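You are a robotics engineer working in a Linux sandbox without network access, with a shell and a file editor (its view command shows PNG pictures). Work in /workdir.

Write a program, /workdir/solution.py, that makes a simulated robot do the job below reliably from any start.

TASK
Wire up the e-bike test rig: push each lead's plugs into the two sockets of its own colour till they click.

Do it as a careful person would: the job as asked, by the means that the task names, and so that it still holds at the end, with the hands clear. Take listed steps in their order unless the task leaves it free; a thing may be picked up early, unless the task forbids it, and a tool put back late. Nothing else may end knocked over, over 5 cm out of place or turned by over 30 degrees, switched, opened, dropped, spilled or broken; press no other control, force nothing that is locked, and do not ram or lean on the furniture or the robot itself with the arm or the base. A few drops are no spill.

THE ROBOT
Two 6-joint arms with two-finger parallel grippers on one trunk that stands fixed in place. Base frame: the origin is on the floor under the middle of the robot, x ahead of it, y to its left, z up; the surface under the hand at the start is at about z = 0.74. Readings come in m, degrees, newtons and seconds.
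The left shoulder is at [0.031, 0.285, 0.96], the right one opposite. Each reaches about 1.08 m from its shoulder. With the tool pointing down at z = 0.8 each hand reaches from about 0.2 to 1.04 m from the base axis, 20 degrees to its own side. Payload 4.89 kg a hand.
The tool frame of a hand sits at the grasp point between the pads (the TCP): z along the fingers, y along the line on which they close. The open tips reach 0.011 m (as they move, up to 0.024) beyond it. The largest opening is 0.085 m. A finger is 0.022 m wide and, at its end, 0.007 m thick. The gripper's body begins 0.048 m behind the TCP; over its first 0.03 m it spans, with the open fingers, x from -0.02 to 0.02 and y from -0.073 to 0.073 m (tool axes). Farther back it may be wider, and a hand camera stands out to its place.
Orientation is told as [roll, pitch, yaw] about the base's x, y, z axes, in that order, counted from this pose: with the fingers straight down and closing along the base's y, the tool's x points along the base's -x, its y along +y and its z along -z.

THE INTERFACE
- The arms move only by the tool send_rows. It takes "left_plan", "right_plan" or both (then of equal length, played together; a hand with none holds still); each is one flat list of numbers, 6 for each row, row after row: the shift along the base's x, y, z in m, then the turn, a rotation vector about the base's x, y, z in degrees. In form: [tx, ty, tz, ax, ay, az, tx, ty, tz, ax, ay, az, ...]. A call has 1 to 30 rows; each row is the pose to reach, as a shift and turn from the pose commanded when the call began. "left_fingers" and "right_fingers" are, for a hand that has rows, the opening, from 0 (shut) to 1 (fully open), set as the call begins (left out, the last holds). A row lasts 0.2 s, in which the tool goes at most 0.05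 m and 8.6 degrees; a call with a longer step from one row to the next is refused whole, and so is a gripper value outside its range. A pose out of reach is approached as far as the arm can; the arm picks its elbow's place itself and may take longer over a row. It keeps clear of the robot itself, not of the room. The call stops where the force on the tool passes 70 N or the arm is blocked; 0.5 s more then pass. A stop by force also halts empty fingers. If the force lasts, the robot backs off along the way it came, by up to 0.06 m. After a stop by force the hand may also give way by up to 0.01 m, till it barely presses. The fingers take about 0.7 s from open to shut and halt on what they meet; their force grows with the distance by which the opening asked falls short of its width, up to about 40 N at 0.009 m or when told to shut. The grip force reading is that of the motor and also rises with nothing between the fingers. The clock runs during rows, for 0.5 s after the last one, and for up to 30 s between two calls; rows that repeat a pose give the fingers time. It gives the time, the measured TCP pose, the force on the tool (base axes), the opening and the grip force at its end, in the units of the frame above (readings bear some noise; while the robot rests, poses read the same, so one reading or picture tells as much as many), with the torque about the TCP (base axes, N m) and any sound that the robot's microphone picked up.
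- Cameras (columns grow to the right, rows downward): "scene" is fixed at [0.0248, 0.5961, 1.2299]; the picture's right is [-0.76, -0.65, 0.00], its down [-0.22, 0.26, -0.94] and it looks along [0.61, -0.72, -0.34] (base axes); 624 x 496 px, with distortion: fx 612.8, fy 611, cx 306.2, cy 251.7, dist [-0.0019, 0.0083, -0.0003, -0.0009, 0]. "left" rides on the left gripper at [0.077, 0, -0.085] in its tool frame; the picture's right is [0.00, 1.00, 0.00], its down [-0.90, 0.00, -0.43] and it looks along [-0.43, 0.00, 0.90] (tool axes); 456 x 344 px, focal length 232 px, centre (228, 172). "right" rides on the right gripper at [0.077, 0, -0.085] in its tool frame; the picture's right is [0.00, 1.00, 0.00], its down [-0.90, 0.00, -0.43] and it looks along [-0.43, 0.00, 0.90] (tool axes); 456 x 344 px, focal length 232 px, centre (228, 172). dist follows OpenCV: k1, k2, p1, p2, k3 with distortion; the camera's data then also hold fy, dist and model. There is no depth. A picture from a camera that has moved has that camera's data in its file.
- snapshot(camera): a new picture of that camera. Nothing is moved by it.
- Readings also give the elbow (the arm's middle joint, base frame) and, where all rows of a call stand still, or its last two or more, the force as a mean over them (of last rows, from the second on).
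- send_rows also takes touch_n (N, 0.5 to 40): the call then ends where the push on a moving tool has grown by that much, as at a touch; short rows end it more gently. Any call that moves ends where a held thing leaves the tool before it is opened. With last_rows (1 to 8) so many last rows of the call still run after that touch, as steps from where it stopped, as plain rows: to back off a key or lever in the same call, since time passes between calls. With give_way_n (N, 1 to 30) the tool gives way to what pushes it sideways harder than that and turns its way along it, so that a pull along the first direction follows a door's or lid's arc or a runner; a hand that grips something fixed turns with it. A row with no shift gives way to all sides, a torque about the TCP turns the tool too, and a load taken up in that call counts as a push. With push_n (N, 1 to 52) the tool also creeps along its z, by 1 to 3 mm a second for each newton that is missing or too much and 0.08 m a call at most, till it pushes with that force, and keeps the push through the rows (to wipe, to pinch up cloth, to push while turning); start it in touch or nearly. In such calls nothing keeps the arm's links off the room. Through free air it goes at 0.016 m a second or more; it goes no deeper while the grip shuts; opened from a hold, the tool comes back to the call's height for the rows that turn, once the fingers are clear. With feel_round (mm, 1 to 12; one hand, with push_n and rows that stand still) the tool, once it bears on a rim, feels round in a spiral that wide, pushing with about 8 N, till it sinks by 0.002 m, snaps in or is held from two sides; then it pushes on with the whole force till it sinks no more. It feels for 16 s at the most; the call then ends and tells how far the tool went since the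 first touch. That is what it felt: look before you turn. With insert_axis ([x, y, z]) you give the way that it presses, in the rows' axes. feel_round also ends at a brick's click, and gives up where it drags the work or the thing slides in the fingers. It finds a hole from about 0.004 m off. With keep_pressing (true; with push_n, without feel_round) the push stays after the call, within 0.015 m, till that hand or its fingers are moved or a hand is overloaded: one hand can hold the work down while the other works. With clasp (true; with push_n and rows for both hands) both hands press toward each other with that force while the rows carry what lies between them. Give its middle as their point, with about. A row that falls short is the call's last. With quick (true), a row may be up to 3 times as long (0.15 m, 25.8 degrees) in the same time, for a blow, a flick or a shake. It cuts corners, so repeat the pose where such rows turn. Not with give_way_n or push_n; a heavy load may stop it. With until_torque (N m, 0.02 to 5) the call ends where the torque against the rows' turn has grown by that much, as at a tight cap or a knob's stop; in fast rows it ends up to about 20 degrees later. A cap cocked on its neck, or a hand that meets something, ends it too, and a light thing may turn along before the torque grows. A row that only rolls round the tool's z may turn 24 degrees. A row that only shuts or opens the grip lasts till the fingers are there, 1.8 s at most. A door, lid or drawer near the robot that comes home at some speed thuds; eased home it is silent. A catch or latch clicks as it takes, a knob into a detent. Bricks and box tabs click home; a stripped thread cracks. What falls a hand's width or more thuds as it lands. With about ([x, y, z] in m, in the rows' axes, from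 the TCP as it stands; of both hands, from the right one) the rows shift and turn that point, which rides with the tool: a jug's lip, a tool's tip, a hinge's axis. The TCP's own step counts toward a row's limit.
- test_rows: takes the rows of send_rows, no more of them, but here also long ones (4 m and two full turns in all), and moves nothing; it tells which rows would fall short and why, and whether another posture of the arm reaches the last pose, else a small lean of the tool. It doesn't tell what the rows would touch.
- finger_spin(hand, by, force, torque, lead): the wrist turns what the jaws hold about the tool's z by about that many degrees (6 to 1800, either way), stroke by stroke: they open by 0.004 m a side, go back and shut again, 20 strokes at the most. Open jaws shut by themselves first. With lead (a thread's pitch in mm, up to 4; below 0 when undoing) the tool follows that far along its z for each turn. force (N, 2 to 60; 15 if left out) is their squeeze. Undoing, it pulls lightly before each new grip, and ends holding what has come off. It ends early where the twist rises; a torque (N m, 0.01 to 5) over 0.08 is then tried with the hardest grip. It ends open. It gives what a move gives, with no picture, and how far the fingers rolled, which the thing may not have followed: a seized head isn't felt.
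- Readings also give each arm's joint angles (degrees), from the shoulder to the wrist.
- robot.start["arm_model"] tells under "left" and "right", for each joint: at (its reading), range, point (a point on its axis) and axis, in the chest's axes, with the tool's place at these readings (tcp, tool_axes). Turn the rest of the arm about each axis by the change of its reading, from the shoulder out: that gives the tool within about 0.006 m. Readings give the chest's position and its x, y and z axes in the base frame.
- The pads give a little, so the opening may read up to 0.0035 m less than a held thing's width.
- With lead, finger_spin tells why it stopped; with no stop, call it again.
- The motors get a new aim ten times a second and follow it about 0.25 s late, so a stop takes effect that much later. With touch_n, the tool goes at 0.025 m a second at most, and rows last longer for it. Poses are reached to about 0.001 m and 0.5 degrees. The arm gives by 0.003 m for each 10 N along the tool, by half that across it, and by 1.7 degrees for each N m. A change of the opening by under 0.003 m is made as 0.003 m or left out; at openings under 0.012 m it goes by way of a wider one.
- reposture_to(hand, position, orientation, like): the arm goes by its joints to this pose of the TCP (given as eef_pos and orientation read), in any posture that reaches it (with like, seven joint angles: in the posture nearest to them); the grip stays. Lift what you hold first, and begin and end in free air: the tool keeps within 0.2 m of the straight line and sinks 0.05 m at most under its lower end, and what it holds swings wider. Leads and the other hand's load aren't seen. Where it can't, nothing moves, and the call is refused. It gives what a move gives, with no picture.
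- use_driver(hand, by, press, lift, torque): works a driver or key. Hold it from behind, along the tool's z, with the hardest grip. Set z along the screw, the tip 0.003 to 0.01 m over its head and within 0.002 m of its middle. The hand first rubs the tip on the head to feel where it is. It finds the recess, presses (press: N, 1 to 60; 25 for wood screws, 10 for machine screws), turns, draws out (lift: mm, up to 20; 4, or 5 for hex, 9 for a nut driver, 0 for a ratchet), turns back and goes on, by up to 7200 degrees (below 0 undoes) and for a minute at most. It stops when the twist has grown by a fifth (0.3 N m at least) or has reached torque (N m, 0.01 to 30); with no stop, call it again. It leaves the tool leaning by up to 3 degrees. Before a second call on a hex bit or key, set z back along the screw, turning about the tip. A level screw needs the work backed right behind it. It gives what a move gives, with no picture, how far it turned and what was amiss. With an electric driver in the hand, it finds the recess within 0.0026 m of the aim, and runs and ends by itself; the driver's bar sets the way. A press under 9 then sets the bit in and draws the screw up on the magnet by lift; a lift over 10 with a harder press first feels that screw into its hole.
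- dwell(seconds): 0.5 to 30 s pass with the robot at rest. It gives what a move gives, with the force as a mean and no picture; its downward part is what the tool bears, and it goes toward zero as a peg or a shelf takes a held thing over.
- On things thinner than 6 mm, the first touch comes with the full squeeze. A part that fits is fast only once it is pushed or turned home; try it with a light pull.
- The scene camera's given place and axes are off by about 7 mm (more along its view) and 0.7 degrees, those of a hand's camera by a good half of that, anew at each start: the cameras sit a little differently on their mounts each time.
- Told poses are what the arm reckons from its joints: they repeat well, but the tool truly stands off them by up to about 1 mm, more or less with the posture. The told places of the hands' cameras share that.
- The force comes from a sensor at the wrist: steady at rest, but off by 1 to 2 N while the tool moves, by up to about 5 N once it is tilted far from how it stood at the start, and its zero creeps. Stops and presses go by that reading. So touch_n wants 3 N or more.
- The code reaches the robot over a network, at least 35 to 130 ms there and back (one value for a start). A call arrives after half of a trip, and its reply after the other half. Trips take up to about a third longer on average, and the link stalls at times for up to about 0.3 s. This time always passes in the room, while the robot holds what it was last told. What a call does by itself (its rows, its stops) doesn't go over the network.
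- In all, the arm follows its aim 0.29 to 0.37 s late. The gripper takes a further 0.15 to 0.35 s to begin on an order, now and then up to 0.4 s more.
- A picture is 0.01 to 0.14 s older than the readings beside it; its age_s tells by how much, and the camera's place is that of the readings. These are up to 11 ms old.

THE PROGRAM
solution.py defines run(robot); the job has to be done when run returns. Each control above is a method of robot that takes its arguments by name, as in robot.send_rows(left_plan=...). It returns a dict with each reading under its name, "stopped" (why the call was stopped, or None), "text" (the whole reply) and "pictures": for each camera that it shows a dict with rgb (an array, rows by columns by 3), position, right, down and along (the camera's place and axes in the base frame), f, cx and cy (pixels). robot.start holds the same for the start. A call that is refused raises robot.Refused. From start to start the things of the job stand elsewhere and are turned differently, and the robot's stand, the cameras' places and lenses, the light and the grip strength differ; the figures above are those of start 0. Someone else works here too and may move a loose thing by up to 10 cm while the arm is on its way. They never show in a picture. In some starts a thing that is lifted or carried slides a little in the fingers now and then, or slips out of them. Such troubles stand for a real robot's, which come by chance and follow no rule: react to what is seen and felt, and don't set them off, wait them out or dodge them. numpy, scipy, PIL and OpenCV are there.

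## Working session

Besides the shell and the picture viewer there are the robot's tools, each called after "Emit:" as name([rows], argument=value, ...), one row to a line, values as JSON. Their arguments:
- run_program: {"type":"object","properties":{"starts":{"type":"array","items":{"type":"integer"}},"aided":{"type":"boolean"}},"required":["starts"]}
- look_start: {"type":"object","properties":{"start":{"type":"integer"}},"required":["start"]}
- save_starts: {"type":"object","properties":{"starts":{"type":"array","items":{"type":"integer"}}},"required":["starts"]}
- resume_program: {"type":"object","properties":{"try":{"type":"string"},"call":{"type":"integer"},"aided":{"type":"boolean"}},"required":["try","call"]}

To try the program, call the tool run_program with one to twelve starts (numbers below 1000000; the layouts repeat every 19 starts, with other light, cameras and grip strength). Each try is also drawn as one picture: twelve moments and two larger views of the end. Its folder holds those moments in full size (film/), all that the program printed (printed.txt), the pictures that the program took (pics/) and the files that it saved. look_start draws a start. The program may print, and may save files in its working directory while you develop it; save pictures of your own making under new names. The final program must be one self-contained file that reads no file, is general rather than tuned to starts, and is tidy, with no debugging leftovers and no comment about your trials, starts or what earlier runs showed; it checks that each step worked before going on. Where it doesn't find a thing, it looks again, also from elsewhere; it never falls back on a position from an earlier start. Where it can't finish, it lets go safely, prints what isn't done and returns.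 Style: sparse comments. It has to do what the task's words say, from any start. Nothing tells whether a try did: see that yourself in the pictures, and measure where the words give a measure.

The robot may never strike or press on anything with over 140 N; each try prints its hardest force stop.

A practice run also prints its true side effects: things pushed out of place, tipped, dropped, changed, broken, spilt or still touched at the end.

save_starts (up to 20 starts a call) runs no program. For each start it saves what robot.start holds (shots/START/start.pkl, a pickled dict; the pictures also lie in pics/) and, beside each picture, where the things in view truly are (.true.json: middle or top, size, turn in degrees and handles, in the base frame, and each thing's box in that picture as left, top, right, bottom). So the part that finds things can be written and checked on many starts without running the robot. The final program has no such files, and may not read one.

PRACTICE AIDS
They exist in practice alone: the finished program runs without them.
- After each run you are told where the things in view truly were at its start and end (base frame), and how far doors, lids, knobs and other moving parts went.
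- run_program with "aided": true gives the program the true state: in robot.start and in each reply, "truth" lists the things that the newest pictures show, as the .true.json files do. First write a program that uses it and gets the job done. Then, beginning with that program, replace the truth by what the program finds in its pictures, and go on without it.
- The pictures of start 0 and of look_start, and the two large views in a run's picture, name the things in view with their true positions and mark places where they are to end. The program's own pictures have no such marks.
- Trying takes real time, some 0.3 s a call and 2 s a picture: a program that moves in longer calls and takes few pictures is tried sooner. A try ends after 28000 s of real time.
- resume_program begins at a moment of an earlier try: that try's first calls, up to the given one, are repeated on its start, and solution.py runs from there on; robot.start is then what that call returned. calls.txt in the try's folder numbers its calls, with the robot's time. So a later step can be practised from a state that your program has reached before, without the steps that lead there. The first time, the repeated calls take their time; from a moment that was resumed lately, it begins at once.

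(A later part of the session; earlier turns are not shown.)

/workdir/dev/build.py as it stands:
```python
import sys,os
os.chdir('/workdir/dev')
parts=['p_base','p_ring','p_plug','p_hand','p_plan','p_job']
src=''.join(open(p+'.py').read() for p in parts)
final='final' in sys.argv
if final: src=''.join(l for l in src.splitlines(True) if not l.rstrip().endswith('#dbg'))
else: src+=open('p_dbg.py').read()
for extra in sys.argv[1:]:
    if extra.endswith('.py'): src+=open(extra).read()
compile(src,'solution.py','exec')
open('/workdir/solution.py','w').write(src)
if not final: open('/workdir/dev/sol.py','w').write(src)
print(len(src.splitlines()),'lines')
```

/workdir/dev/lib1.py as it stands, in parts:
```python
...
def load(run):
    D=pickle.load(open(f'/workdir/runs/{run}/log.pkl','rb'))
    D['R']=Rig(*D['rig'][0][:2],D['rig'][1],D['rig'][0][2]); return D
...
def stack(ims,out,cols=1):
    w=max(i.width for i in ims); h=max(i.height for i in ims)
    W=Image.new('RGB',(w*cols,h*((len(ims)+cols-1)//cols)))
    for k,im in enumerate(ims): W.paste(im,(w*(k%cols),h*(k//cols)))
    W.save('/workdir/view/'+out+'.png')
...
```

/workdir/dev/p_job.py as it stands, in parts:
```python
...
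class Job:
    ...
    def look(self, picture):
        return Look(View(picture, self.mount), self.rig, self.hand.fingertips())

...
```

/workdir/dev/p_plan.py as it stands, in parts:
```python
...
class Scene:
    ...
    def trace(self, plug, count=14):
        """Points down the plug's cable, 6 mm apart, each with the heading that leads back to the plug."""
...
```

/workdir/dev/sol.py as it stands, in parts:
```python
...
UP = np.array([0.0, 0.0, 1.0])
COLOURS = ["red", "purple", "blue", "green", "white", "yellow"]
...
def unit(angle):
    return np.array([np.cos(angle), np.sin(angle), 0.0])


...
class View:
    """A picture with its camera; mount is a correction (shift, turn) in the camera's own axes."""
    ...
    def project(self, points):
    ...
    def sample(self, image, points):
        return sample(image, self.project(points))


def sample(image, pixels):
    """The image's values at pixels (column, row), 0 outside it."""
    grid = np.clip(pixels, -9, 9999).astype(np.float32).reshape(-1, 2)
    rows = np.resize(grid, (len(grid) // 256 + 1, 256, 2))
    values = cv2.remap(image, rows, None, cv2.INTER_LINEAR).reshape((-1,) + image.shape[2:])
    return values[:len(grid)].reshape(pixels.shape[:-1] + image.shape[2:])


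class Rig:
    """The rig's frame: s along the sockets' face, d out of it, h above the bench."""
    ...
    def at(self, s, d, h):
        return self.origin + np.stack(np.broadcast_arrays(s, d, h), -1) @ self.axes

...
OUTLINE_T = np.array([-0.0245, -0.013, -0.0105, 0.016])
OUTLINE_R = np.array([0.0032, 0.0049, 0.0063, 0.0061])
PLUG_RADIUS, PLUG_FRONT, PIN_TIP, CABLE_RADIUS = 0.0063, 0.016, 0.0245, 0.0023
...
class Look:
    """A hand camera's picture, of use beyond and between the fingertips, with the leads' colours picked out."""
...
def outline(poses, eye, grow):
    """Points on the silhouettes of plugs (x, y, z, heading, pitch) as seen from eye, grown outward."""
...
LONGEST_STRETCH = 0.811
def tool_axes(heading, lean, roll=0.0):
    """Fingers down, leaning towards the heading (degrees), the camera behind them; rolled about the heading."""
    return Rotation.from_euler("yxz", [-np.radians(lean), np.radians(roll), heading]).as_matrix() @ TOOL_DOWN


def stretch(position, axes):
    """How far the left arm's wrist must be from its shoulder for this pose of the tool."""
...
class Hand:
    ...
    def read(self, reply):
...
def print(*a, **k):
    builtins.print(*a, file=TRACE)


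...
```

View /workdir/view/a.png

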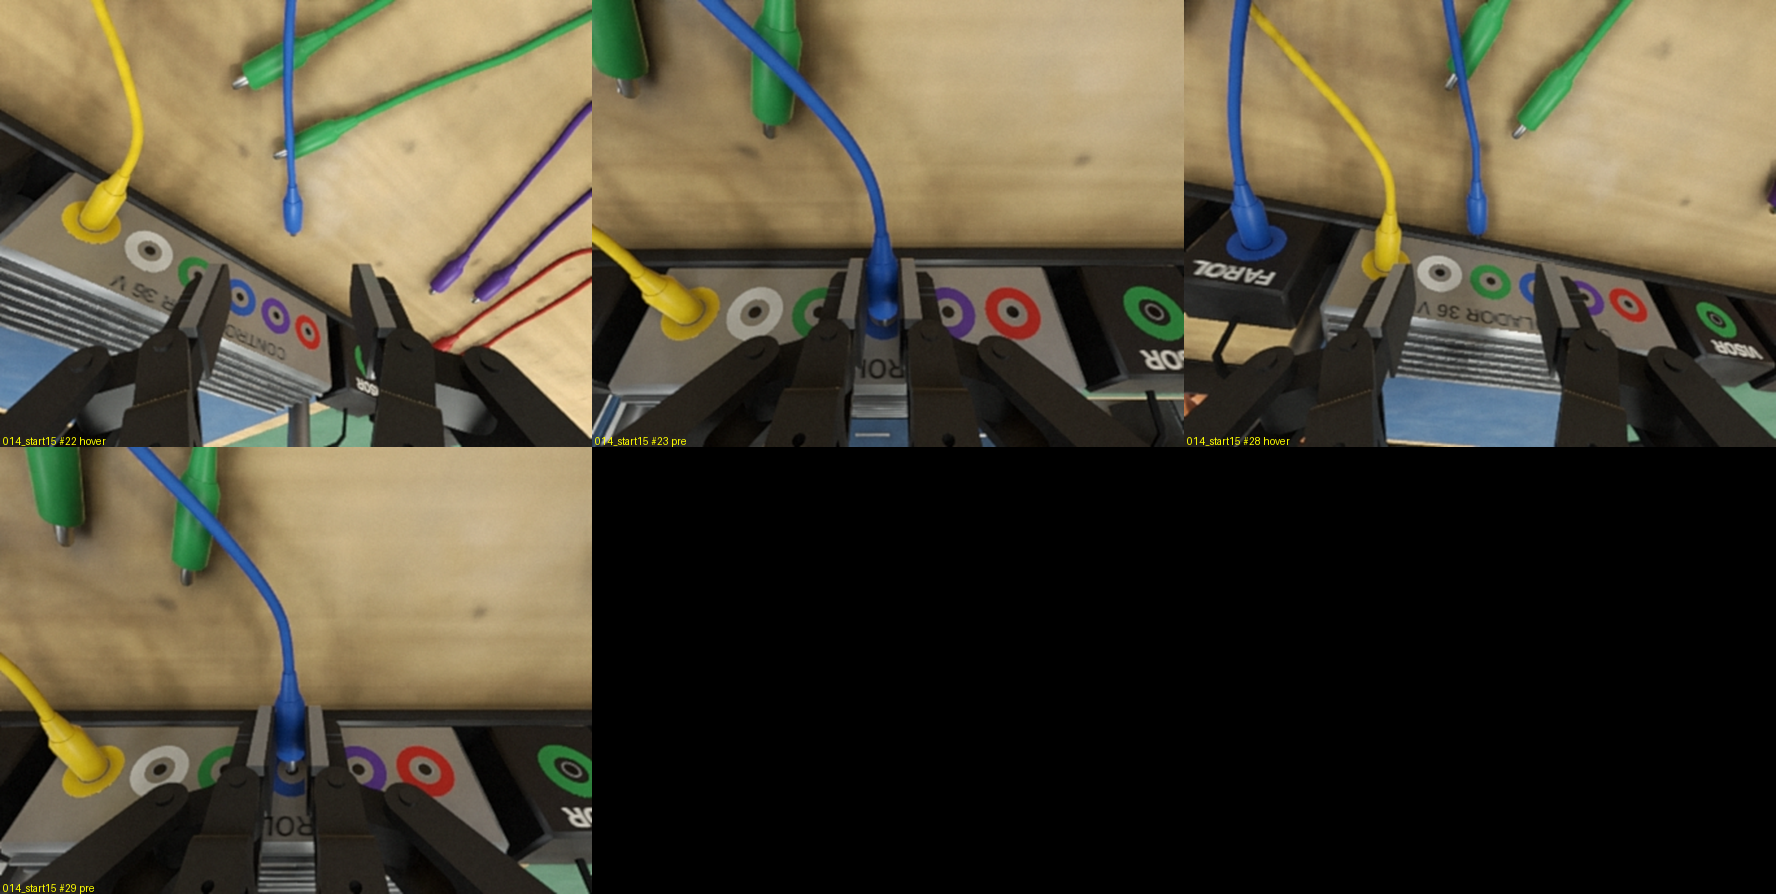

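```bash
cd /workdir/dev; cat > t_reach.py <<'E'
from lib1 import *
for org,yaw in (((0.68,-0.054),0),((0.63,-0.104),0),((0.733,-0.051),45)):
  rig=Rig(*org,np.radians(yaw)); print(org,yaw)
  for s,d,sp in ((217,58,-28),(240,32,-10),(260,26,-3),(190,80,-50),(160,100,-60),(255,130,-28),(300,100,0),(320,30,10)):
    row=[]
    for lean,roll,dy in ((0,0,0),(15,0,0),(35,0,0),(15,10,0),(15,15,0),(0,15,0),(15,0,25),(35,0,25),(15,10,25)):
        ax=tool_axes(rig.inward+np.radians(sp+dy),lean,roll); p=rig.at(s/1e3,d/1e3,0.006)-0.02*ax[:,2]
        row.append('%4.0f'%((max(stretch(p,ax),stretch(p-0.069*ax[:,2]/abs(ax[2,2]),ax))-LONGEST_STRETCH)*1e3))
    print((s,d,sp),*row)
E
python t_reach.py; cat > t_shift.py <<'E'
import glob,re,sys
SO={"red": (80,290), "pur": (48,220), "blu": (16,-150),"gre": (-16,150), "whi": (-48,-220), "yel": (-80,-290)}
for f in sorted(glob.glob('/workdir/runs/%s_start*/trace.txt'%sys.argv[1])):
    B=open(f).read().split('\n#')[1:]; R=[]; anchor={}
    for b in B:
        m=re.search(r'(\w{3})\((-?\d+),(-?\d+),(\d+) (-?\d+)/(-?\d+) ([\d.]+)\) to (-?\d+)',b)
        if not m: continue
        c=m.group(1); sh=re.search(r'shift cost [\d.]+ to \[(.*?)\] turn (-?\d+) lift (\d+) grip at \[(.*?)\] r(\d)',b)
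        R.append((c,tuple(int(m.group(k)) for k in (2,3,5)),anchor.get(c),sh,'not taken' in b or 'failed' in b or ('short' not in b),b.split()[0]))
        if 'snap' in b: anchor[c]=int(m.group(8))
    import numpy as np
    for k,(c,p,a,sh,bad,n) in enumerate(R):
        if sh and not bad:
            nx=[r for r in R[k+1:] if r[0]==c]
            if not nx or a is None: continue
            g=np.array(sh.group(1).split(),float)[:2]*1e3; gp=np.array(sh.group(4).split(),float)[:2]; t=np.radians(int(sh.group(2)))
            Rm=np.array([[np.cos(t),-np.sin(t)],[np.sin(t),np.cos(t)]]); goal=g+Rm@(np.array(p[:2])-gp)
            q=nx[0][1]
            print(f.split('/')[-2][4:],n,c,'from %4d %3d %4d'%(p[0]-a,p[1],p[2]),'| back %3.0f'%np.linalg.norm(np.array(p[:2])-gp),'| goal %4.0f %3.0f %4d'%(goal[0]-a,goal[1],p[2]+int(sh.group(2))),'| got %4d %3d %4d'%(q[0]-a,q[1],q[2]))
E
python t_shift.py '01[234]'
```

```text
(0.68, -0.054) 0
(217, 58, -28)   22   29   49  -25  -46  -51  -10  -35  -50
(240, 32, -10)   55   31   13  -12  -32  -15    3  -43  -28
(260, 26, -3)   75   42   16    3  -15    8   18  -34   -9
(190, 80, -50)  -12   29   95  -23  -48  -80   -9    6  -62
(160, 100, -60)  -47    8   91  -39  -61 -110  -28   10  -85
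(255, 130, -28)   28   42   73  -13  -34  -45    3  -17  -41
(300, 100, 0)   81   50   27   10   -9   13   26  -25   -3
(320, 30, 10)  127   83   43   48   33   68   63    4   43
(0.63, -0.104) 0
(217, 58, -28)    2    2   14  -50  -71  -71  -35  -65  -74
(240, 32, -10)   35    6  -17  -35  -54  -33  -20  -70  -49
(260, 26, -3)   56   18  -13  -20  -37   -9   -4  -60  -29
(190, 80, -50)  -32    2   60  -52  -75 -103  -37  -30  -88
(160, 100, -60)  -68  -19   57  -68  -92 -134  -56  -27 -112
(255, 130, -28)    2   10   32  -44  -65  -72  -29  -53  -70
(300, 100, 0)   55   20   -8  -19  -36  -10   -3  -57  -29
(320, 30, 10)  106   58   14   25   10   48   39  -22   22
(0.733, -0.051) 45
(217, 58, -28)  -80 -127 -167 -162 -177 -141 -147 -208 -166
(240, 32, -10)  -46 -108 -164 -132 -143  -92 -119 -186 -126
(260, 26, -3)  -32  -97 -157 -118 -127  -72 -106 -173 -108
(190, 80, -50) -111 -131 -145 -179 -198 -184 -163 -207 -195
(160, 100, -60) -142 -148 -142 -200 -221 -217 -185 -220 -222
(255, 130, -28) -126 -168 -203 -206 -223 -190 -190 -249 -213
(300, 100, 0)  -77 -141 -200 -163 -173 -119 -151 -218 -154
(320, 30, 10)   -6  -76 -140  -90  -95  -35  -80 -146  -75
start4 67 yel from   75  45   24 | back  43 | goal   30  34    9 | got   32  26   -1
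start10 30 blu from  179  71   51 | back   0 | goal  155  65   44 | got  155  66   45
start10 36 blu from  155  66   45 | back  96 | goal  148  46   38 | got  153  47   42
start11 43 red from  149  74   52 | back   0 | goal  146 105   47 | got  148 101   61
start11 49 red from  148 101   61 | back   0 | goal  158 118   40 | got  156 117   69
start11 91 gre from   60 108   60 | back   0 | goal   47 115   31 | got   57 108   61
start11 115 gre from   54  96   59 | back   0 | goal   41 103   30 | got   52  97   55
start11 121 gre from   52  97   55 | back  78 | goal   41 107   26 | got   57 147   73
start12 55 red from  152  82   56 | back   0 | goal  160 108   50 | got  158 108   66
start13 58 blu from   -1  23   20 | back  73 | goal  -37  75  -12 | got  -63  52  -19
start13 76 pur from   98  31   22 | back 121 | goal  138  98   44 | got  140 130   69
start14 18 blu from  167  80   52 | back  97 | goal  153 131   51 | got  167 175   93
start14 43 red from  158  98   63 | back   0 | goal  160 123   51 | got  158 122   71
start15 55 blu from   99  24   15 | back  42 | goal  100  56   32 | got   97  55   29
start15 73 red from  -50  32   -6 | back  42 | goal  -44  83   -6 | got  -99  80  -52
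start15 79 red from  -99  80  -52 | back  42 | goal  -57 125  -27 | got -122 116  -65
start15 85 red from -122 116  -65 | back  42 | goal -152 178  -61 | got -145 184  -93
start15 109 whi from -157 138  -80 | back  54 | goal -161 158  -59 | got -146 157  -84
start16 19 red from  153  81   56 | back   0 | goal  160 108   51 | got  158 108   66
start16 61 yel from   60  34   15 | back  42 | goal   30  34   10 | got   33  26   -1
start17 31 red from  -62  34  -15 | back  42 | goal  -29  41   -9 | got  -33  26   -1
start17 37 red from  -33  26   -1 | back  42 | goal  -40  51  -12 | got  -50  31  -11
start17 43 red from  -50  31  -11 | back  48 | goal  -30  50  -10 | got  -43  26   -7
start17 49 red from  -43  26   -7 | back  67 | goal  -30  49   -9 | got  -42  26   -6
start17 55 red from  -42  26   -6 | back  79 | goal  -30  49  -10 | got  -42  26   -6
start17 67 gre from  -21  23  -35 | back  85 | goal  118  72   38 | got  112  60   39
start17 85 whi from   72  36   28 | back  42 | goal   39  41   13 | got   44  29   12
start17 109 red from  -42  26   -6 | back  91 | goal  -30  49  -10 | got  -49  29  -10
start17 115 red from  -49  29  -10 | back 103 | goal  -31  49  -10 | got  -51  32  -12
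start17 121 red from  -51  32  -12 | back 114 | goal  -30  50   -9 | got  -51  34  -14
start17 127 red from  -51  34  -14 | back  49 | goal  -30  49   -9 | got  -39  27   -6
start17 133 red from  -39  27   -6 | back  43 | goal  -30  63  -10 | got  -55  31  -17
start17 139 red from  -55  31  -17 | back  91 | goal  -30  34  -10 | got  -38  27   -5
start17 145 red from  -38  27   -5 | back  66 | goal  -30  65  -10 | got  -58  35  -19
start17 151 red from  -58  35  -19 | back  72 | goal  -30  35   -9 | got  -32  26   -1
start17 157 red from  -32  26   -1 | back  55 | goal  -40  50  -13 | got  -48  32  -11
start17 163 red from  -48  32  -11 | back 102 | goal  -40  66  -12 | got  -60  38  -17
start17 169 red from  -60  38  -17 | back  55 | goal  -30  33   -9 | got  -31  32   -3
start17 175 red from  -31  32   -3 | back  48 | goal  -29  64   -9 | got  -47  35  -14
start17 181 red from  -47  35  -14 | back 114 | goal  -39  65  -12 | got  -87 220 -109
start17 187 red from  -87 220 -109 | back   0 | goal -103 173  -91 | got -104 172  -88
start18 79 gre from    9  24   18 | back 114 | goal   46  37   32 | got   50  38   43
start18 91 gre from   29  55   34 | back  48 | goal    1  79   30 | got   24  64   35
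start18 97 gre from   24  64   35 | back  78 | goal   43  66   42 | got   43  58   45
start18 103 gre from   43  58   45 | back   0 | goal   39 110   27 | got   50  97   55
start7 61 yel from   65  38   18 | back  43 | goal   29  33    9 | got   33  27    0
start9 25 red from  -67  39  -20 | back  43 | goal  -30  34   -9 | got  -31  25   -1
start9 31 red from  -31  25   -1 | back  42 | goal  -30  50  -10 | got  -40  25   -4
start9 37 red from  -40  25   -4 | back  54 | goal  -30  50   -9 | got  -42  25   -6
start9 49 gre from -174 108  -66 | back  43 | goal -152  45  -41 | got -150  38  -39
start9 97 red from  -42  25   -6 | back  66 | goal  -31  50  -10 | got  -45  25   -7
start9 103 red from  -45  25   -7 | back  79 | goal  -31  48   -9 | got  -42  25   -5
start9 109 red from  -42  25   -5 | back  91 | goal  -29  49   -9 | got  -49  28  -10
start9 115 red from  -49  28  -10 | back  43 | goal  -30  49   -9 | got  -39  24   -3
start9 121 red from  -39  24   -3 | back 102 | goal  -31  50   -9 | got  -48  29   -9
start9 127 red from  -48  29   -9 | back 114 | goal  -30  49   -9 | got  -46  32  -10
start9 133 red from  -46  32  -10 | back  49 | goal  -40  65  -12 | got  -63  37  -22
start9 139 red from  -63  37  -22 | back  54 | goal  -29  34   -9 | got  -30  24   -1
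start9 145 red from  -30  24   -1 | back  43 | goal  -31  49  -10 | got  -36  27   -3
start9 151 red from  -36  27   -3 | back 102 | goal  -41  51  -12 | got  -48  34  -12
start9 157 red from  -48  34  -12 | back 120 | goal  -41  66  -13 | got  -93 131  -69
```

```bash
cd /workdir/dev; cat p_plug.py
```

```text
# A plug's outline: radius at places along its axis, counted from its middle towards the pin.
OUTLINE_T = np.array([-0.0245, -0.013, -0.0105, 0.016])
OUTLINE_R = np.array([0.0032, 0.0049, 0.0063, 0.0061])
PLUG_RADIUS, PLUG_FRONT, PIN_TIP, CABLE_RADIUS = 0.0063, 0.016, 0.0245, 0.0023

# Log ratios red/green and blue/green of each lead, relative to those of the bench.
TINTS = {"red": (0.88, 0.17), "purple": (0.2, 0.95), "blue": (-0.55, 0.8),
         "green": (-0.9, -0.24), "white": (-0.12, 0.26), "yellow": (0.0, -0.75)}

CELL = 0.0015
MAP_S, MAP_D = np.meshgrid(np.arange(-0.42, 0.45, CELL), np.arange(0.006, 0.28, CELL))


def tint_maps(rgb, bench):
    """For each lead colour, how much of each pixel it covers."""
    ratio = np.log((rgb.astype(np.float32) + 12) / (np.asarray(bench, np.float32) + 12))
    light = ratio[..., 1]
    a, b = ratio[..., 0] - light, ratio[..., 2] - light
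    maps = {}
    for colour, (ta, tb) in TINTS.items():
        size = ta * ta + tb * tb
        along, across = (a * ta + b * tb) / size, np.abs(a * tb - b * ta) / size
        aligned = np.clip((0.6 * along + 0.03 / size ** 0.5 - across) / (0.25 * np.abs(along) + 1e-3), 0, 1)
        maps[colour] = np.clip(1.25 * along - 0.1, 0, 1) * aligned
    strength = np.hypot(a, b)
    maps["white"] *= np.clip((light + 0.3) / 0.25, 0, 1) * np.clip((0.6 - strength) / 0.15, 0, 1)
    maps["blue"] *= np.clip(np.maximum((strength - 0.35) / 0.15, -light / 0.15 * (strength > 0.3)), 0, 1)
    # The yellow lead tinges its own shadow on the wood; it ends where its glow has halved.
    glow = np.exp(light) * (1 - np.exp(b)) * (maps["yellow"] > 0.02)
    brightest = np.maximum(cv2.dilate(cv2.blur(glow, (3, 3)), np.ones((9, 9))), 0.2)
    maps["yellow"] = np.minimum(maps["yellow"], np.clip((glow / brightest - 0.12) / 0.66, 0, 1))
    halo = cv2.dilate(np.maximum(maps["blue"], maps["purple"]), np.ones((3, 3)))
    maps["white"] *= np.clip(1.5 - 2 * halo, 0, 1)
    return maps


class Look:
    """A hand camera's picture, of use beyond and between the fingertips, with the leads' colours picked out."""

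    def __init__(self, view, rig, fingertips):
        self.view = view
        self.tips = view.project(fingertips)
        pixels = view.project(rig.at(*np.meshgrid(np.arange(-0.32, 0.4, 0.004), np.arange(0.02, 0.22, 0.004)), 0))
        bench = sample(view.rgb, pixels)[self.shows(pixels)]
        self.tints = tint_maps(view.rgb, np.median(bench if len(bench) > 50 else view.rgb[0], axis=0))
        self.pixel_size = (view.position[2] - rig.bench) / view.focal[0]
        # Sheen and floor are as pale as the white lead, but wider.
        width = 2 * int(0.013 / self.pixel_size) + 1
        narrow = cv2.morphologyEx(self.tints["white"], cv2.MORPH_TOPHAT, np.ones((width, width)))
        self.masks = {colour: (narrow if colour == "white" else tint) > 0.4 for colour, tint in self.tints.items()}

    def shows(self, pixels):
        u, v = pixels[..., 0], pixels[..., 1]
        height, width = self.view.rgb.shape[:2]
        (left, right), row = np.sort(self.tips[:, 0]), self.tips[:, 1].min()
        gap = (np.abs(u - (left + right) / 2) < 0.42 * (right - left)) & (v < 0.8 * height)
        return (u > 1) & (u < width - 2) & (v > 1) & ((v < row - 2) | gap)

    def others(self, colour):
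        masks = [mask for other, mask in self.masks.items() if other != colour]
        return cv2.dilate(np.any(masks, axis=0).astype(np.float32), np.ones((3, 3)))


class Plug:
    def __init__(self, colour, pose, score):
        self.colour, self.pose, self.score = colour, np.array(pose, float), score
        self.centre, self.heading, self.pitch = self.pose[:3], self.pose[3], self.pose[4]


def plug_axes(poses):
    heading, pitch = poses[..., 3], poses[..., 4]
    return np.stack([np.cos(heading) * np.cos(pitch), np.sin(heading) * np.cos(pitch), np.sin(pitch)], -1)


def outline(poses, eye, grow):
    """Points on the silhouettes of plugs (x, y, z, heading, pitch) as seen from eye, grown outward."""
    centre, axis = poses[:, None, :3], plug_axes(poses)[:, None]
    sight = centre - eye
    side = np.cross(axis, sight)
    side /= np.linalg.norm(side, axis=-1, keepdims=True)
    rim = np.cross(axis, side)
    rim *= -np.sign((rim * sight).sum(-1, keepdims=True) * (axis * sight).sum(-1, keepdims=True))
    t = np.arange(-0.023, 0.015, 0.002)[:, None]
    radius = np.interp(t, OUTLINE_T, OUTLINE_R) + grow
    arc = np.radians(np.linspace(35, 145, 10))[:, None]
    front = (PLUG_FRONT + grow) * axis + (OUTLINE_R[-1] + 0.5 * grow) * (np.cos(arc) * side + np.sin(arc) * rim)
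    return centre + np.concatenate([t * axis + radius * side, t * axis - radius * side, front], axis=1)


def outline_steps(look, colour, poses, margin):
    inner, outer = (look.view.project(outline(poses, look.view.position, g)) for g in (-margin, margin))
    shown = look.shows(outer)
    return (sample(look.tints[colour], inner) - sample(look.tints[colour], outer)) * shown, inner, shown


def likeness(looks, colour, pose):
    """How well a plug at this pose shows in the looks, leaving out what other leads hide."""
    found = expected = 0.0
    for look in looks:
        steps, inner, shown = outline_steps(look, colour, pose[None], 0.002)
        found += steps.mean()
        expected += np.maximum(shown * (1 - sample(look.others(colour), inner)), steps).mean()
    return float(found / max(expected, 0.5 * min(len(looks), 2)))


def climb(score, start, steps, rounds):
    """Pattern search for the highest score, on ever finer grids."""
    best = np.array(start, float)
    moves = np.array(list(itertools.product(*[(-1, 0, 1) if step else (0,) for step in steps]))) * steps
    for level in range(rounds):
        for _ in range(6):
            trials = best + moves * 0.5 ** level
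            choice = trials[score(trials, level).argmax()]
            if np.allclose(choice, best, atol=1e-7, rtol=0):
                break
            best = choice
    return best


def fit_plug(looks, plug, bench):
    """The plug's pose that best fits its outline in the looks."""
    looks = [look for look in looks if look.shows(look.view.project(plug.centre))]
    if not looks:
        return Plug(plug.colour, plug.pose, 0.0)

    def score(poses, level):
        margin = 0.0025 if level < 2 else 0.0013
        fit = sum(outline_steps(look, plug.colour, poses, margin)[0].mean(-1) for look in looks) / len(looks)
        return fit - 4.0 * np.abs(poses[:, 2] - bench - PLUG_RADIUS) - 0.2 * np.abs(poses[:, 4])

    stereo = len(looks) > 1
    pose = climb(score, plug.pose, np.array([0.002, 0.002, 0.002 * stereo, 0.08, 0.08 * stereo]), 4)
    return Plug(plug.colour, pose, likeness(looks, plug.colour, pose))


def plug_template(angle):
    y, x = np.mgrid[-22:23, -22:23] * CELL
    t, side = x * np.cos(angle) + y * np.sin(angle), np.abs(y * np.cos(angle) - x * np.sin(angle))
    radius = np.interp(t, OUTLINE_T, OUTLINE_R)
    inside = (t > -0.030) & (t < PLUG_FRONT - 0.001) & (side < radius - 0.001)
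    flanks = (t > -0.026) & (t < PLUG_FRONT + 0.003) & (side > radius + 0.002) & (side < radius + 0.006)
    ahead = (t > PIN_TIP - 0.002) & (t < 0.031) & (side < 0.007)
    return (inside / inside.sum() - 0.7 * flanks / flanks.sum() - 0.4 * ahead / ahead.sum()).astype(np.float32)


ANGLES = np.radians(np.arange(0, 360, 10))
TEMPLATES = [plug_template(angle) for angle in ANGLES]


def find_plugs(looks, rig, colour, wanted):
    """Up to so many loose plugs of one colour, on the bench or propped up over it."""
    found = []
    for height in (PLUG_RADIUS, 0.014, 0.022):
        total = count = 0
        for look in looks:
            pixels = look.view.project(rig.at(MAP_S, MAP_D, height))
            tint = sample(look.tints[colour], pixels)
            weight = look.shows(pixels) * np.maximum(1 - 0.9 * sample(look.others(colour), pixels), tint)
            total, count = total + tint * weight, count + weight
        image = (total / np.maximum(count, 0.5)).astype(np.float32)
        scores = np.array([cv2.filter2D(image, -1, shape, borderType=cv2.BORDER_CONSTANT) for shape in TEMPLATES])
        best = scores.max(0)
        for _ in range(wanted + 2):
            cell = np.unravel_index(best.argmax(), best.shape)
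            if best[cell] < 0.35:
                break
            best[np.hypot(MAP_S - MAP_S[cell], MAP_D - MAP_D[cell]) < 0.012] = 0
            centre = rig.at(MAP_S[cell], MAP_D[cell], height)
            heading = rig.yaw + ANGLES[scores[(slice(None),) + cell].argmax()]
            found += [fit_plug(looks, Plug(colour, np.r_[centre + shift * unit(turn), turn, 0], 0), rig.bench)
                      for turn, shift in ((heading, 0), (heading + np.pi, -0.006))]
        plugs = []
        for plug in sorted(found, key=lambda plug: -plug.score):
            loose = rig.local(plug.centre)[2] < 0.032
            if plug.score > 0.5 and loose and not any(same_plug(other, plug) for other in plugs):
                plugs.append(plug)
        if len(plugs) >= wanted and plugs[wanted - 1].score > 0.7:
            break
    return plugs[:wanted]


def same_plug(a, b):
    offset = b.centre - a.centre
    return abs(offset @ unit(a.heading)) < 0.035 and abs(offset @ unit(a.heading + np.pi / 2)) < 0.009


def plug_balls(pose):
    """A plug as a row of balls (x, y, z, radius), from its tail to its pin."""
    t = np.r_[np.arange(-0.023, 0.014, 0.003), 0.019, 0.022]
    radius = np.where(t > PLUG_FRONT, 0.003, np.interp(t, OUTLINE_T, OUTLINE_R))
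    return np.column_stack([pose[:3] + np.outer(t, plug_axes(pose)), radius])


def cable_maps(look, plugs):
    """For each colour: the pixels along its cable's middle, and a map of how likely that middle is elsewhere."""
    view = look.view
    covered = {colour: np.zeros(view.rgb.shape[:2], np.uint8) for colour in COLOURS}
    for plug in plugs:
        balls = plug_balls(plug.pose)
        sizes = balls[:, 3] * view.focal[0] / np.maximum((balls[:, :3] - view.position) @ view.axes[:, 2], 0.02)
        for pixel, size in zip(view.project(balls[:, :3]).clip(-999, 9999), sizes):
            for colour in (plug.colour, "white"):
                cv2.circle(covered[colour], (int(round(pixel[0])), int(round(pixel[1]))), int(size + 2), 1, -1)
    maps = {}
    for colour in COLOURS:
        free = covered[colour] == 0
        soft = cv2.GaussianBlur(look.tints[colour] * free, (0, 0), CABLE_RADIUS / look.pixel_size)
        mask = look.masks[colour] & free
        depth = cv2.distanceTransform(mask.astype(np.uint8), cv2.DIST_L2, 5) + 2 * soft
        ridge = mask & (soft > 0.36) & (depth > cv2.dilate(depth, np.ones((3, 3))) - 0.4)
        middle = np.argwhere(ridge)[:, ::-1]
        hidden = np.maximum(look.others(colour), covered["white"])
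        maps[colour] = middle[look.shows(middle)], np.maximum(np.minimum(soft / 0.65, 1.15), 0.55 * hidden)
    return maps


def find_cables(looks, rig, plugs):
    """For each colour, points along its cable: each from the first look that shows it, as high as the others say."""
    maps = [cable_maps(look, plugs) for look in looks]
    heights = np.arange(CABLE_RADIUS, 0.07, 0.0015)
    cables = {colour: np.empty((0, 3)) for colour in COLOURS}
    for (i, look), colour in itertools.product(enumerate(looks), COLOURS):
        pixels, view = maps[i][colour][0][:1500], look.view
        if len(pixels) < 4:
            continue
        rays = np.column_stack([(pixels - view.centre) / view.focal, np.ones(len(pixels))]) @ view.axes.T
        points = view.position + (rays / rays[:, 2:])[:, None] * (rig.bench + heights - view.position[2])[:, None]
        votes = []
        for other, seen in zip(looks, maps):
            if other is not look:
                at = other.view.project(points)
                votes.append(np.where(other.shows(at), sample(seen[colour][1], at), 0.5))
        weights = np.exp(-0.5 * (cdist(pixels, pixels) * look.pixel_size / 0.005) ** 2)
        scores = weights @ np.mean(votes, axis=0) / weights.sum(1, keepdims=True)
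        level = (scores - 1.5 * heights).argmax(1)
        on_bench = rig.local(points[:, 0])[:, 0] > (-0.335 if colour == "white" else -0.45)
        points, scores = points[np.arange(len(level)), level], scores[np.arange(len(level)), level]
        s, d, h = rig.local(points).T
        keep = on_bench & (scores > 0.45) & (h < 0.062) & (d > np.where(h < 0.012, 0.006, 0.02))
        keep &= (d < 0.3) & (s < 0.45)
        keep &= (cdist(points, points[keep]) < 0.007).sum(1) * look.pixel_size > 0.005
        for earlier in looks[:i]:
            keep &= ~earlier.shows(earlier.view.project(points))
        cables[colour] = np.concatenate([cables[colour], points[keep]])
    return {colour: bridged(points, [plug for plug in plugs if plug.colour == colour])
            for colour, points in cables.items()}


def thinned(points):
    return points[np.unique((points / 0.0015).round(), axis=0, return_index=True)[1]]


def bridged(points, plugs):
    """A cable's points, with the hidden stretches filled in between ends that face each other."""
    points = thinned(points)
    near = cdist(points[:, :2], points[:, :2]) < 0.008
    ways = (points - near @ points / near.sum(1, keepdims=True))[:, :2]
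    last = np.linalg.norm(ways, axis=1) > 0.0028
    ends = np.concatenate([points[last]] + [plug_balls(plug.pose)[:1, :3] for plug in plugs])
    ways = np.concatenate([ways[last]] + [-unit(plug.heading)[None, :2] for plug in plugs])
    spans = (ends - ends[:, None])[..., :2]
    gaps = cdist(ends, ends)
    facing = np.einsum("abk,ak->ab", spans, ways) > 0.8 * gaps * np.linalg.norm(ways, axis=1, keepdims=True)
    gaps = np.where(facing & facing.T, gaps, np.inf)
    links = [np.linspace(end, ends[row.argmin()], 24) for end, row in zip(ends, gaps) if row.min() < 0.045]
    return thinned(np.concatenate([points] + links))
```

```bash
cd /workdir/dev; python build.py; cat > t_held.py <<'E'
from lib1 import *
import os
rows=[]
if not os.path.exists('held.pkl'):
  for f in sorted(glob.glob('/workdir/runs/01[34]_start*/log.pkl')):
    run=f.split('/')[-2]; D=load(run)
    for i,e in enumerate(D['log']):
        if e['tag']=='pre':
            T=[t for t in e['truth'] or [] if t['name']==e['colour']+' plug']
            t=min(T,key=lambda t:np.linalg.norm(np.array(t['centre'])-e['p']),default=None)
            rows.append((run,i,e,t,D['mount'],D['rig']))
  pickle.dump(rows,open('held.pkl','wb'))
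rows=pickle.load(open('held.pkl','rb')); print(len(rows)); print(rows[0][3])
ims=[]
for run,i,e,t,mount,r in rows[::9][:18]+[x for x in rows if x[3] and x[3]['tilt']>100]:
    rig=Rig(*r[0][:2],r[1],r[0][2]); v=View(e['pic'],mount); pose=np.r_[e['p']+e['R']@e['held'],rig.inward,0]
    im=Image.fromarray(e['pic']['rgb']).crop((190,140,266,270)).resize((76*4,130*4),Image.LANCZOS); dr=ImageDraw.Draw(im)
    for u,w in v.project(outline(pose[None],v.position,0))[0]: dr.ellipse(((u+.5-190)*4-1,(w+.5-140)*4-1,(u+.5-190)*4+1,(w+.5-140)*4+1),fill=(255,0,255))
    dr.text((2,2),f"{run} {i} {t and t['tilt']}",fill=(0,0,0)); ims.append(im)
stack(ims,'a',7)
E
python t_held.py
```

```text
1384 lines
193
{'name': 'red plug', 'centre': [0.871, -0.024, 0.781], 'size': [0.013, 0.013, 0.05], 'yaw': 180.0, 'tilt': 90, 'foot_top_z': [0.774, 0.787]}
```

View /workdir/view/a.png

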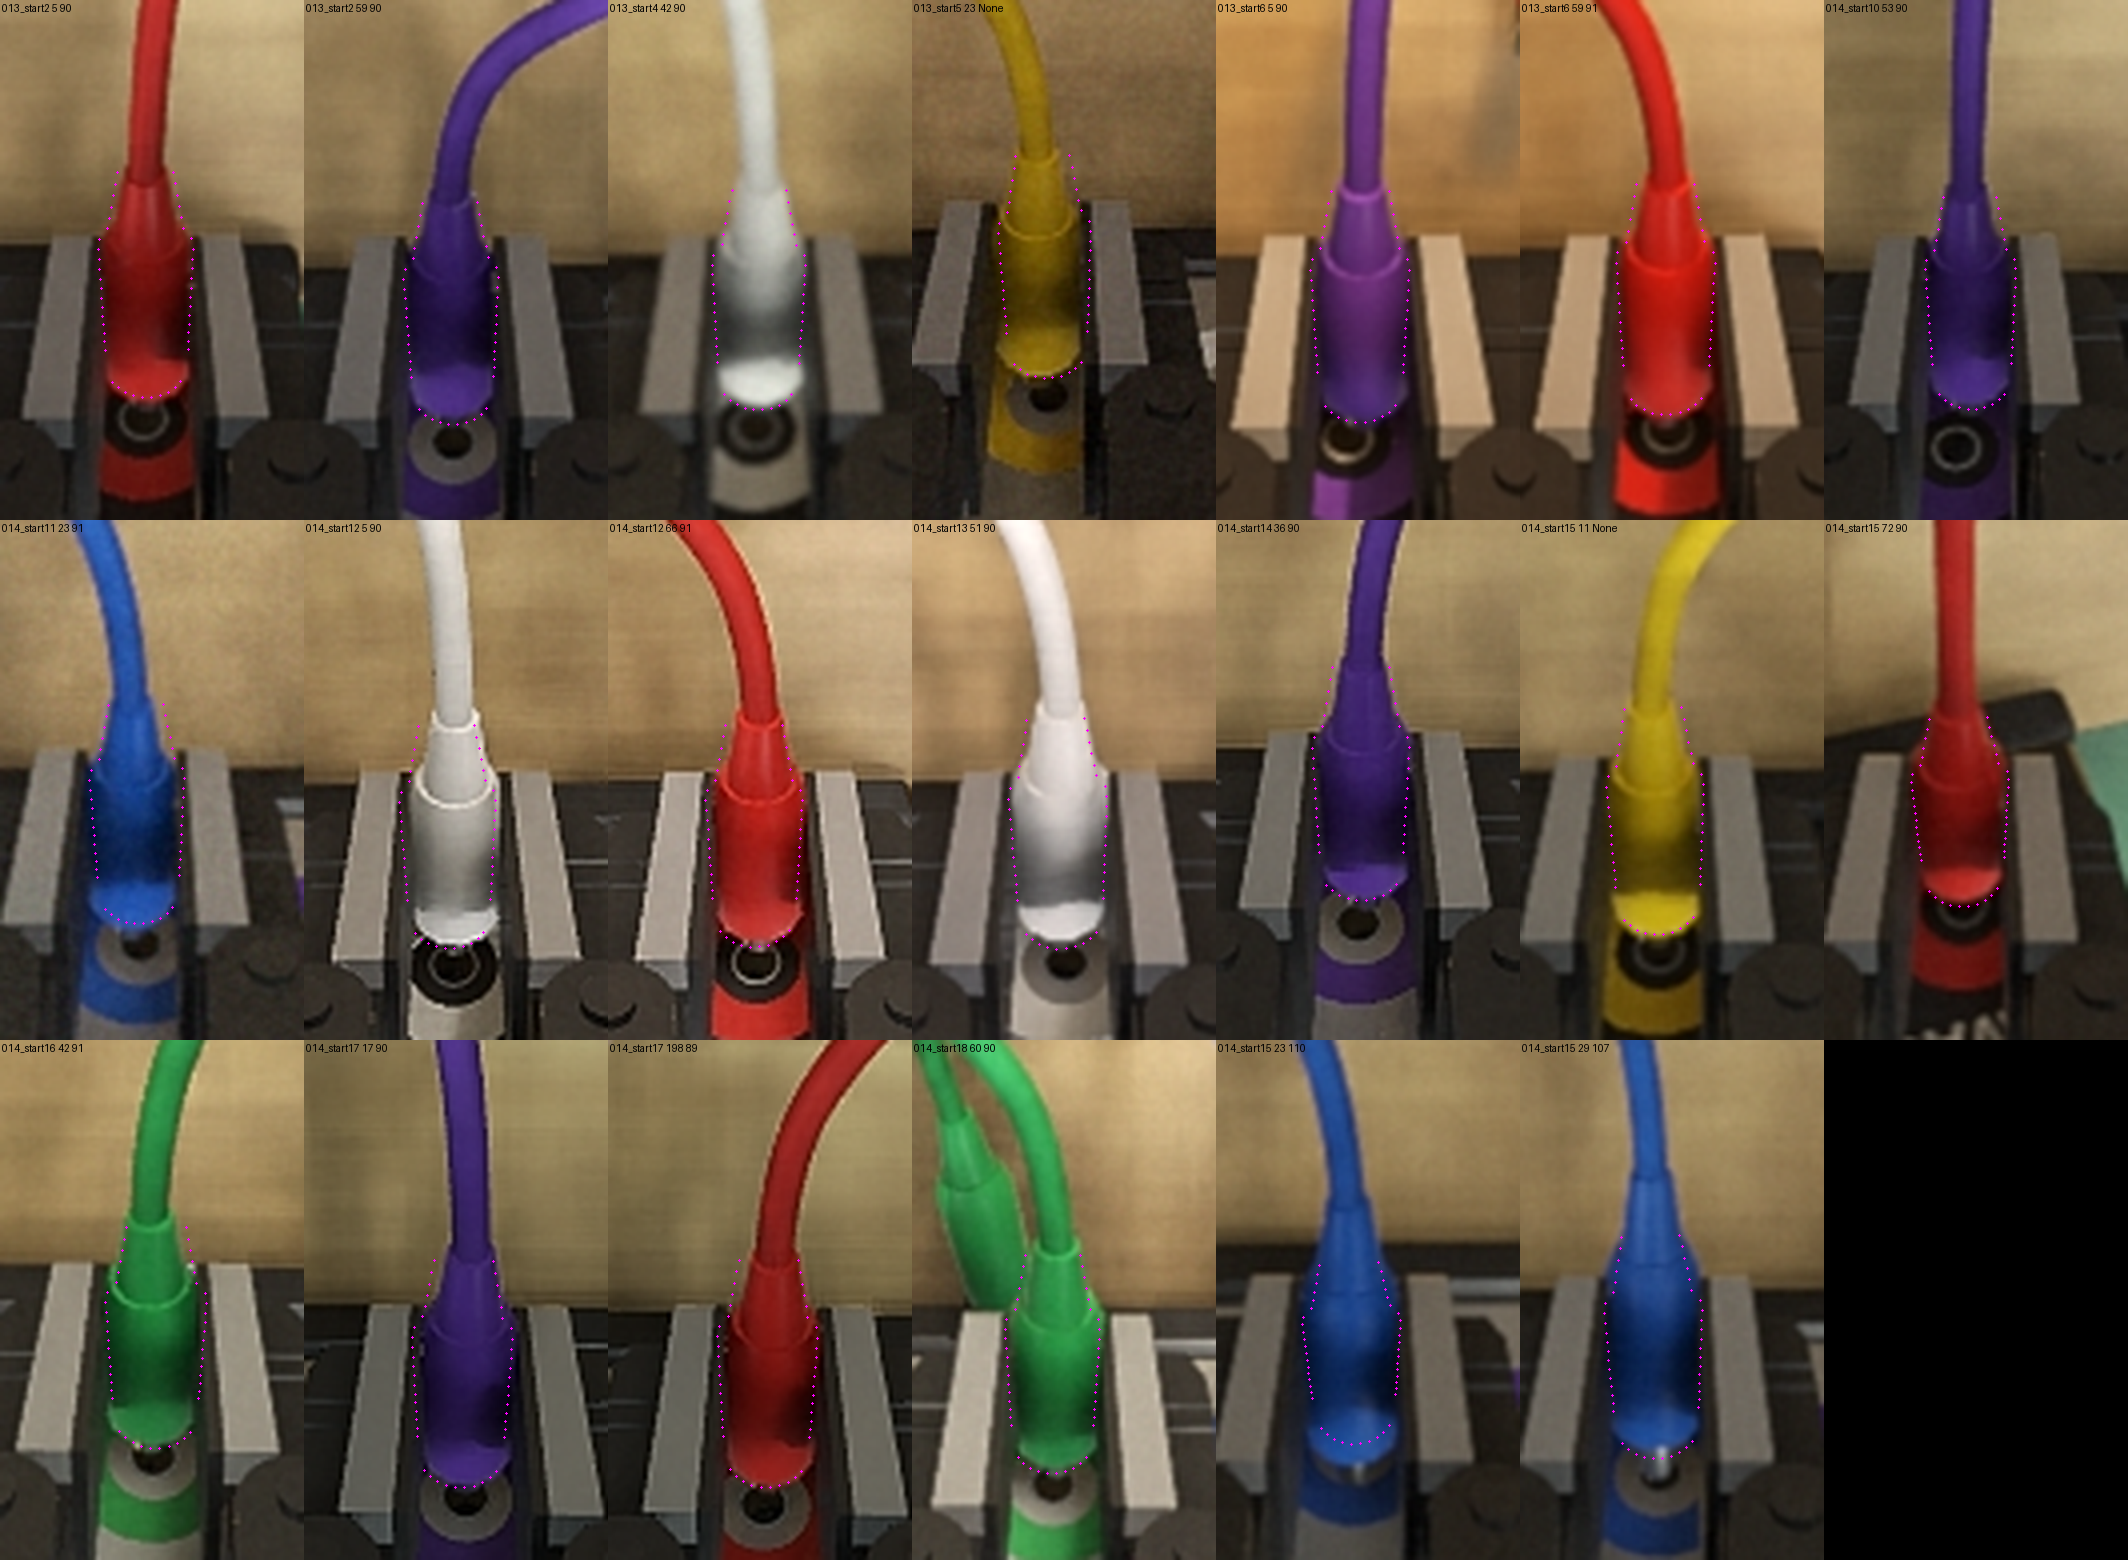

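```bash
cd /workdir/dev; cat > t_held2.py <<'E'
from lib1 import *
rows=pickle.load(open('held.pkl','rb'))
def slide(look, colour, pose, margin=0.001):
    side = unit(pose[3] + np.pi / 2)
    grid=np.array(list(itertools.product(np.arange(-0.001,0.0011,0.0005),np.arange(-0.008,0.0081,0.001),np.arange(-0.48,0.49,0.04))))
    poses = pose + np.column_stack([np.outer(grid[:,0],side)+np.outer(grid[:,1],UP),0*grid[:,0],grid[:,2]])
    inner, outer = (look.view.sample(look.tints[colour],outline(poses, look.view.position, g)) for g in (-margin, margin))
    sc=(inner-outer).mean(-1)-2*np.abs(grid[:,1])-0.05*np.abs(grid[:,2])
    k=sc.argmax(); return grid[k],sc[k]
out=[]
for run,i,e,t,mount,r in rows:
    rig=Rig(*r[0][:2],r[1],r[0][2]); look=Look(View(e['pic'],mount),rig,e['tips']); pose=np.r_[e['p']+e['R']@e['held'],rig.inward,0]
    g,sc=slide(look,e['colour'],pose)
    out.append((run,i,e['colour'],g[0]*1e3,g[1]*1e3,np.degrees(g[2]),(g[1]+0.0245*np.sin(g[2]))*1e3,sc,t and t['tilt']))
for c in COLOURS:
    A=np.array([o[3:8] for o in out if o[2]==c]); print(c,A.mean(0).round(2),A.std(0).round(2),A[:,4].min().round(2))
for o in out:
    if abs(o[5])>8 or abs(o[6])>3.5: print(o[:3],np.round(o[3:8],1),o[8])
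E
python t_held2.py
```

```text
red [0.06 0.81 1.55 1.47 0.81] [0.62 0.86 3.36 1.21 0.09] 0.49
purple [0.06 0.69 1.07 1.16 0.71] [0.67 1.33 5.22 1.51 0.08] 0.42
blue [0.12 0.62 2.9  1.84 0.75] [0.65 1.26 5.86 1.6  0.09] 0.45
green [0.05 0.94 1.   1.36 0.81] [0.68 1.25 4.86 1.31 0.09] 0.44
white [ 0.19 -3.41 -9.24 -7.21  0.52] [ 0.61  3.99 14.39  9.04  0.11] 0.35
yellow [ 0.09 -0.06 -1.22 -0.59  0.67] [0.65 1.78 6.17 2.95 0.08] 0.38
('013_start6', 47, 'white') [  0.   -8.  -20.6 -16.6   0.7] 90
('014_start11', 11, 'white') [ -0.5  -8.  -27.5 -19.3   0.5] 90
('014_start12', 5, 'white') [  1.   -8.  -25.2 -18.4   0.5] 90
('014_start12', 11, 'white') [  1.   -8.  -25.2 -18.4   0.6] 89
('014_start13', 45, 'white') [  0.5  -8.  -27.5 -19.3   0.7] 90
('014_start13', 51, 'white') [  0.5  -8.  -27.5 -19.3   0.7] 90
('014_start13', 87, 'purple') [0.5 2.  6.9 4.9 0.7] 90
('014_start14', 11, 'white') [  0.5  -8.  -27.5 -19.3   0.5] 90
('014_start15', 23, 'blue') [ 0.  -1.  22.9  8.5  0.6] 110
('014_start15', 29, 'blue') [ 0.  -3.  13.8  2.8  0.8] 107
('014_start15', 35, 'purple') [-0.5  2.   6.9  4.9  0.6] 90
('014_start16', 54, 'white') [  0.   -8.  -27.5 -19.3   0.6] 90
('014_start16', 90, 'blue') [-0.5  1.   6.9  3.9  0.7] 92
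('014_start17', 96, 'white') [  1.    8.  -22.9  -1.5   0.6] 92
('014_start17', 108, 'yellow') [  1.   -5.  -13.8 -10.8   0.6] None
('014_start18', 5, 'white') [  1.   -8.  -27.5 -19.3   0.7] 90
('014_start18', 11, 'white') [  0.5  -8.  -25.2 -18.4   0.7] 90
('014_start18', 78, 'yellow') [  0.5  -5.  -13.8 -10.8   0.7] None
('014_start8', 42, 'white') [ -0.5  -8.  -25.2 -18.4   0.7] 90
('014_start8', 48, 'white') [  0.   -8.  -27.5 -19.3   0.5] 90
('014_start9', 5, 'purple') [  1.    7.  -25.2  -3.4   0.4] 90
('014_start9', 12, 'purple') [1.  0.  9.2 3.9 0.5] 90
('014_start9', 18, 'red') [ 1.  -1.  16.   5.8  0.5] 90
('014_start9', 48, 'green') [ 1.  -2.  18.3  5.7  0.4] 92
('014_start9', 60, 'green') [  1.    6.  -16.   -0.8   0.5] 91
('014_start9', 66, 'white') [ 1.  -2.   9.2  1.9  0.4] 90
('014_start9', 72, 'white') [ 1.  -5.  20.6  3.6  0.4] 90
('014_start9', 78, 'yellow') [ 1.  -4.  25.2  6.4  0.4] None
('014_start9', 84, 'yellow') [ 1.  -4.  11.5  0.9  0.5] None
('014_start9', 90, 'blue') [ 1.  -2.  18.3  5.7  0.5] 91
('014_start9', 96, 'blue') [  1.    5.  -13.8  -0.8   0.5] 94
```

```bash
cd /workdir/dev; cat > t_held2.py <<'E'
from lib1 import *
rows=pickle.load(open('held.pkl','rb'))
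def tail_drop(look, colour, centre, heading):
    t = np.arange(-0.029, -0.006, 0.001)
    radius = np.interp(t, np.r_[-0.0255, OUTLINE_T], np.r_[CABLE_RADIUS, OUTLINE_R])
    side = unit(heading + np.pi / 2)
    shifts = np.array([y * side + z * UP for y in np.arange(-0.003, 0.0031, 0.0005) for z in np.arange(-0.014, 0.0141, 0.001)])
    axis = centre + shifts[:, None] + np.outer(t, unit(heading))
    inner, outer = (sum(look.view.sample(look.tints[colour], axis + np.outer(sign * (radius + grow), side)) for sign in (1, -1)) for grow in (-0.0009, 0.0007))
    sc=(inner-outer).mean(-1)/2-3*np.abs(shifts[:,2])
    k=sc.argmax(); return shifts[k]@side,shifts[k][2],sc[k]
out=[]
for run,i,e,t,mount,r in rows:
    rig=Rig(*r[0][:2],r[1],r[0][2]); look=Look(View(e['pic'],mount),rig,e['tips'])
    y,z,sc=tail_drop(look,e['colour'],e['p']+e['R']@e['held'],rig.inward)
    out.append((run,i,e['colour'],y*1e3,z*1e3,sc,t and t['tilt']))
for c in COLOURS:
    A=np.array([o[3:6] for o in out if o[2]==c]); print(c,A.mean(0).round(2),A.std(0).round(2),A[:,2].min().round(2))
for o in out:
    if abs(o[4])>3.5 or (o[6] or 90)>93: print(o[:3],np.round(o[3:6],1),o[6])
print([ (r,round(np.mean([o[3] for o in out if o[0]==r]),1)) for r in sorted({o[0] for o in out})])
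E
python t_held2.py
```

```text
red [0.15 0.45 0.83] [0.76 1.13 0.04] 0.76
purple [ 0.12 -0.    0.81] [0.83 1.03 0.03] 0.76
blue [ 0.19 -0.12  0.81] [0.82 1.92 0.07] 0.47
green [0.14 0.47 0.81] [0.78 1.39 0.05] 0.59
white [ 0.22 -0.5   0.73] [0.72 0.71 0.11] 0.44
yellow [0.2  0.97 0.73] [0.8  1.07 0.05] 0.61
('013_start2', 47, 'yellow') [0.  4.  0.7] None
('013_start2', 71, 'green') [ 0.  -3.   0.9] 96
('014_start10', 90, 'green') [-0.5 -0.   0.8] 94
('014_start15', 23, 'blue') [ 0.  -7.   0.8] 110
('014_start15', 29, 'blue') [ 0.  -6.   0.9] 107
('014_start16', 36, 'green') [-0.5 -0.   0.9] 94
('014_start9', 12, 'purple') [2.  4.  0.8] 90
('014_start9', 96, 'blue') [ 2.5 -1.   0.8] 94
[('013_start2', np.float64(0.1)), ('013_start4', np.float64(0.4)), ('013_start5', np.float64(-0.9)), ('013_start6', np.float64(0.1)), ('014_start10', np.float64(-0.6)), ('014_start11', np.float64(-0.7)), ('014_start12', np.float64(0.9)), ('014_start13', np.float64(0.4)), ('014_start14', np.float64(0.5)), ('014_start15', np.float64(-0.3)), ('014_start16', np.float64(-0.5)), ('014_start17', np.float64(0.8)), ('014_start18', np.float64(0.5)), ('014_start7', np.float64(0.5)), ('014_start8', np.float64(-0.5)), ('014_start9', np.float64(2.2))]
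```

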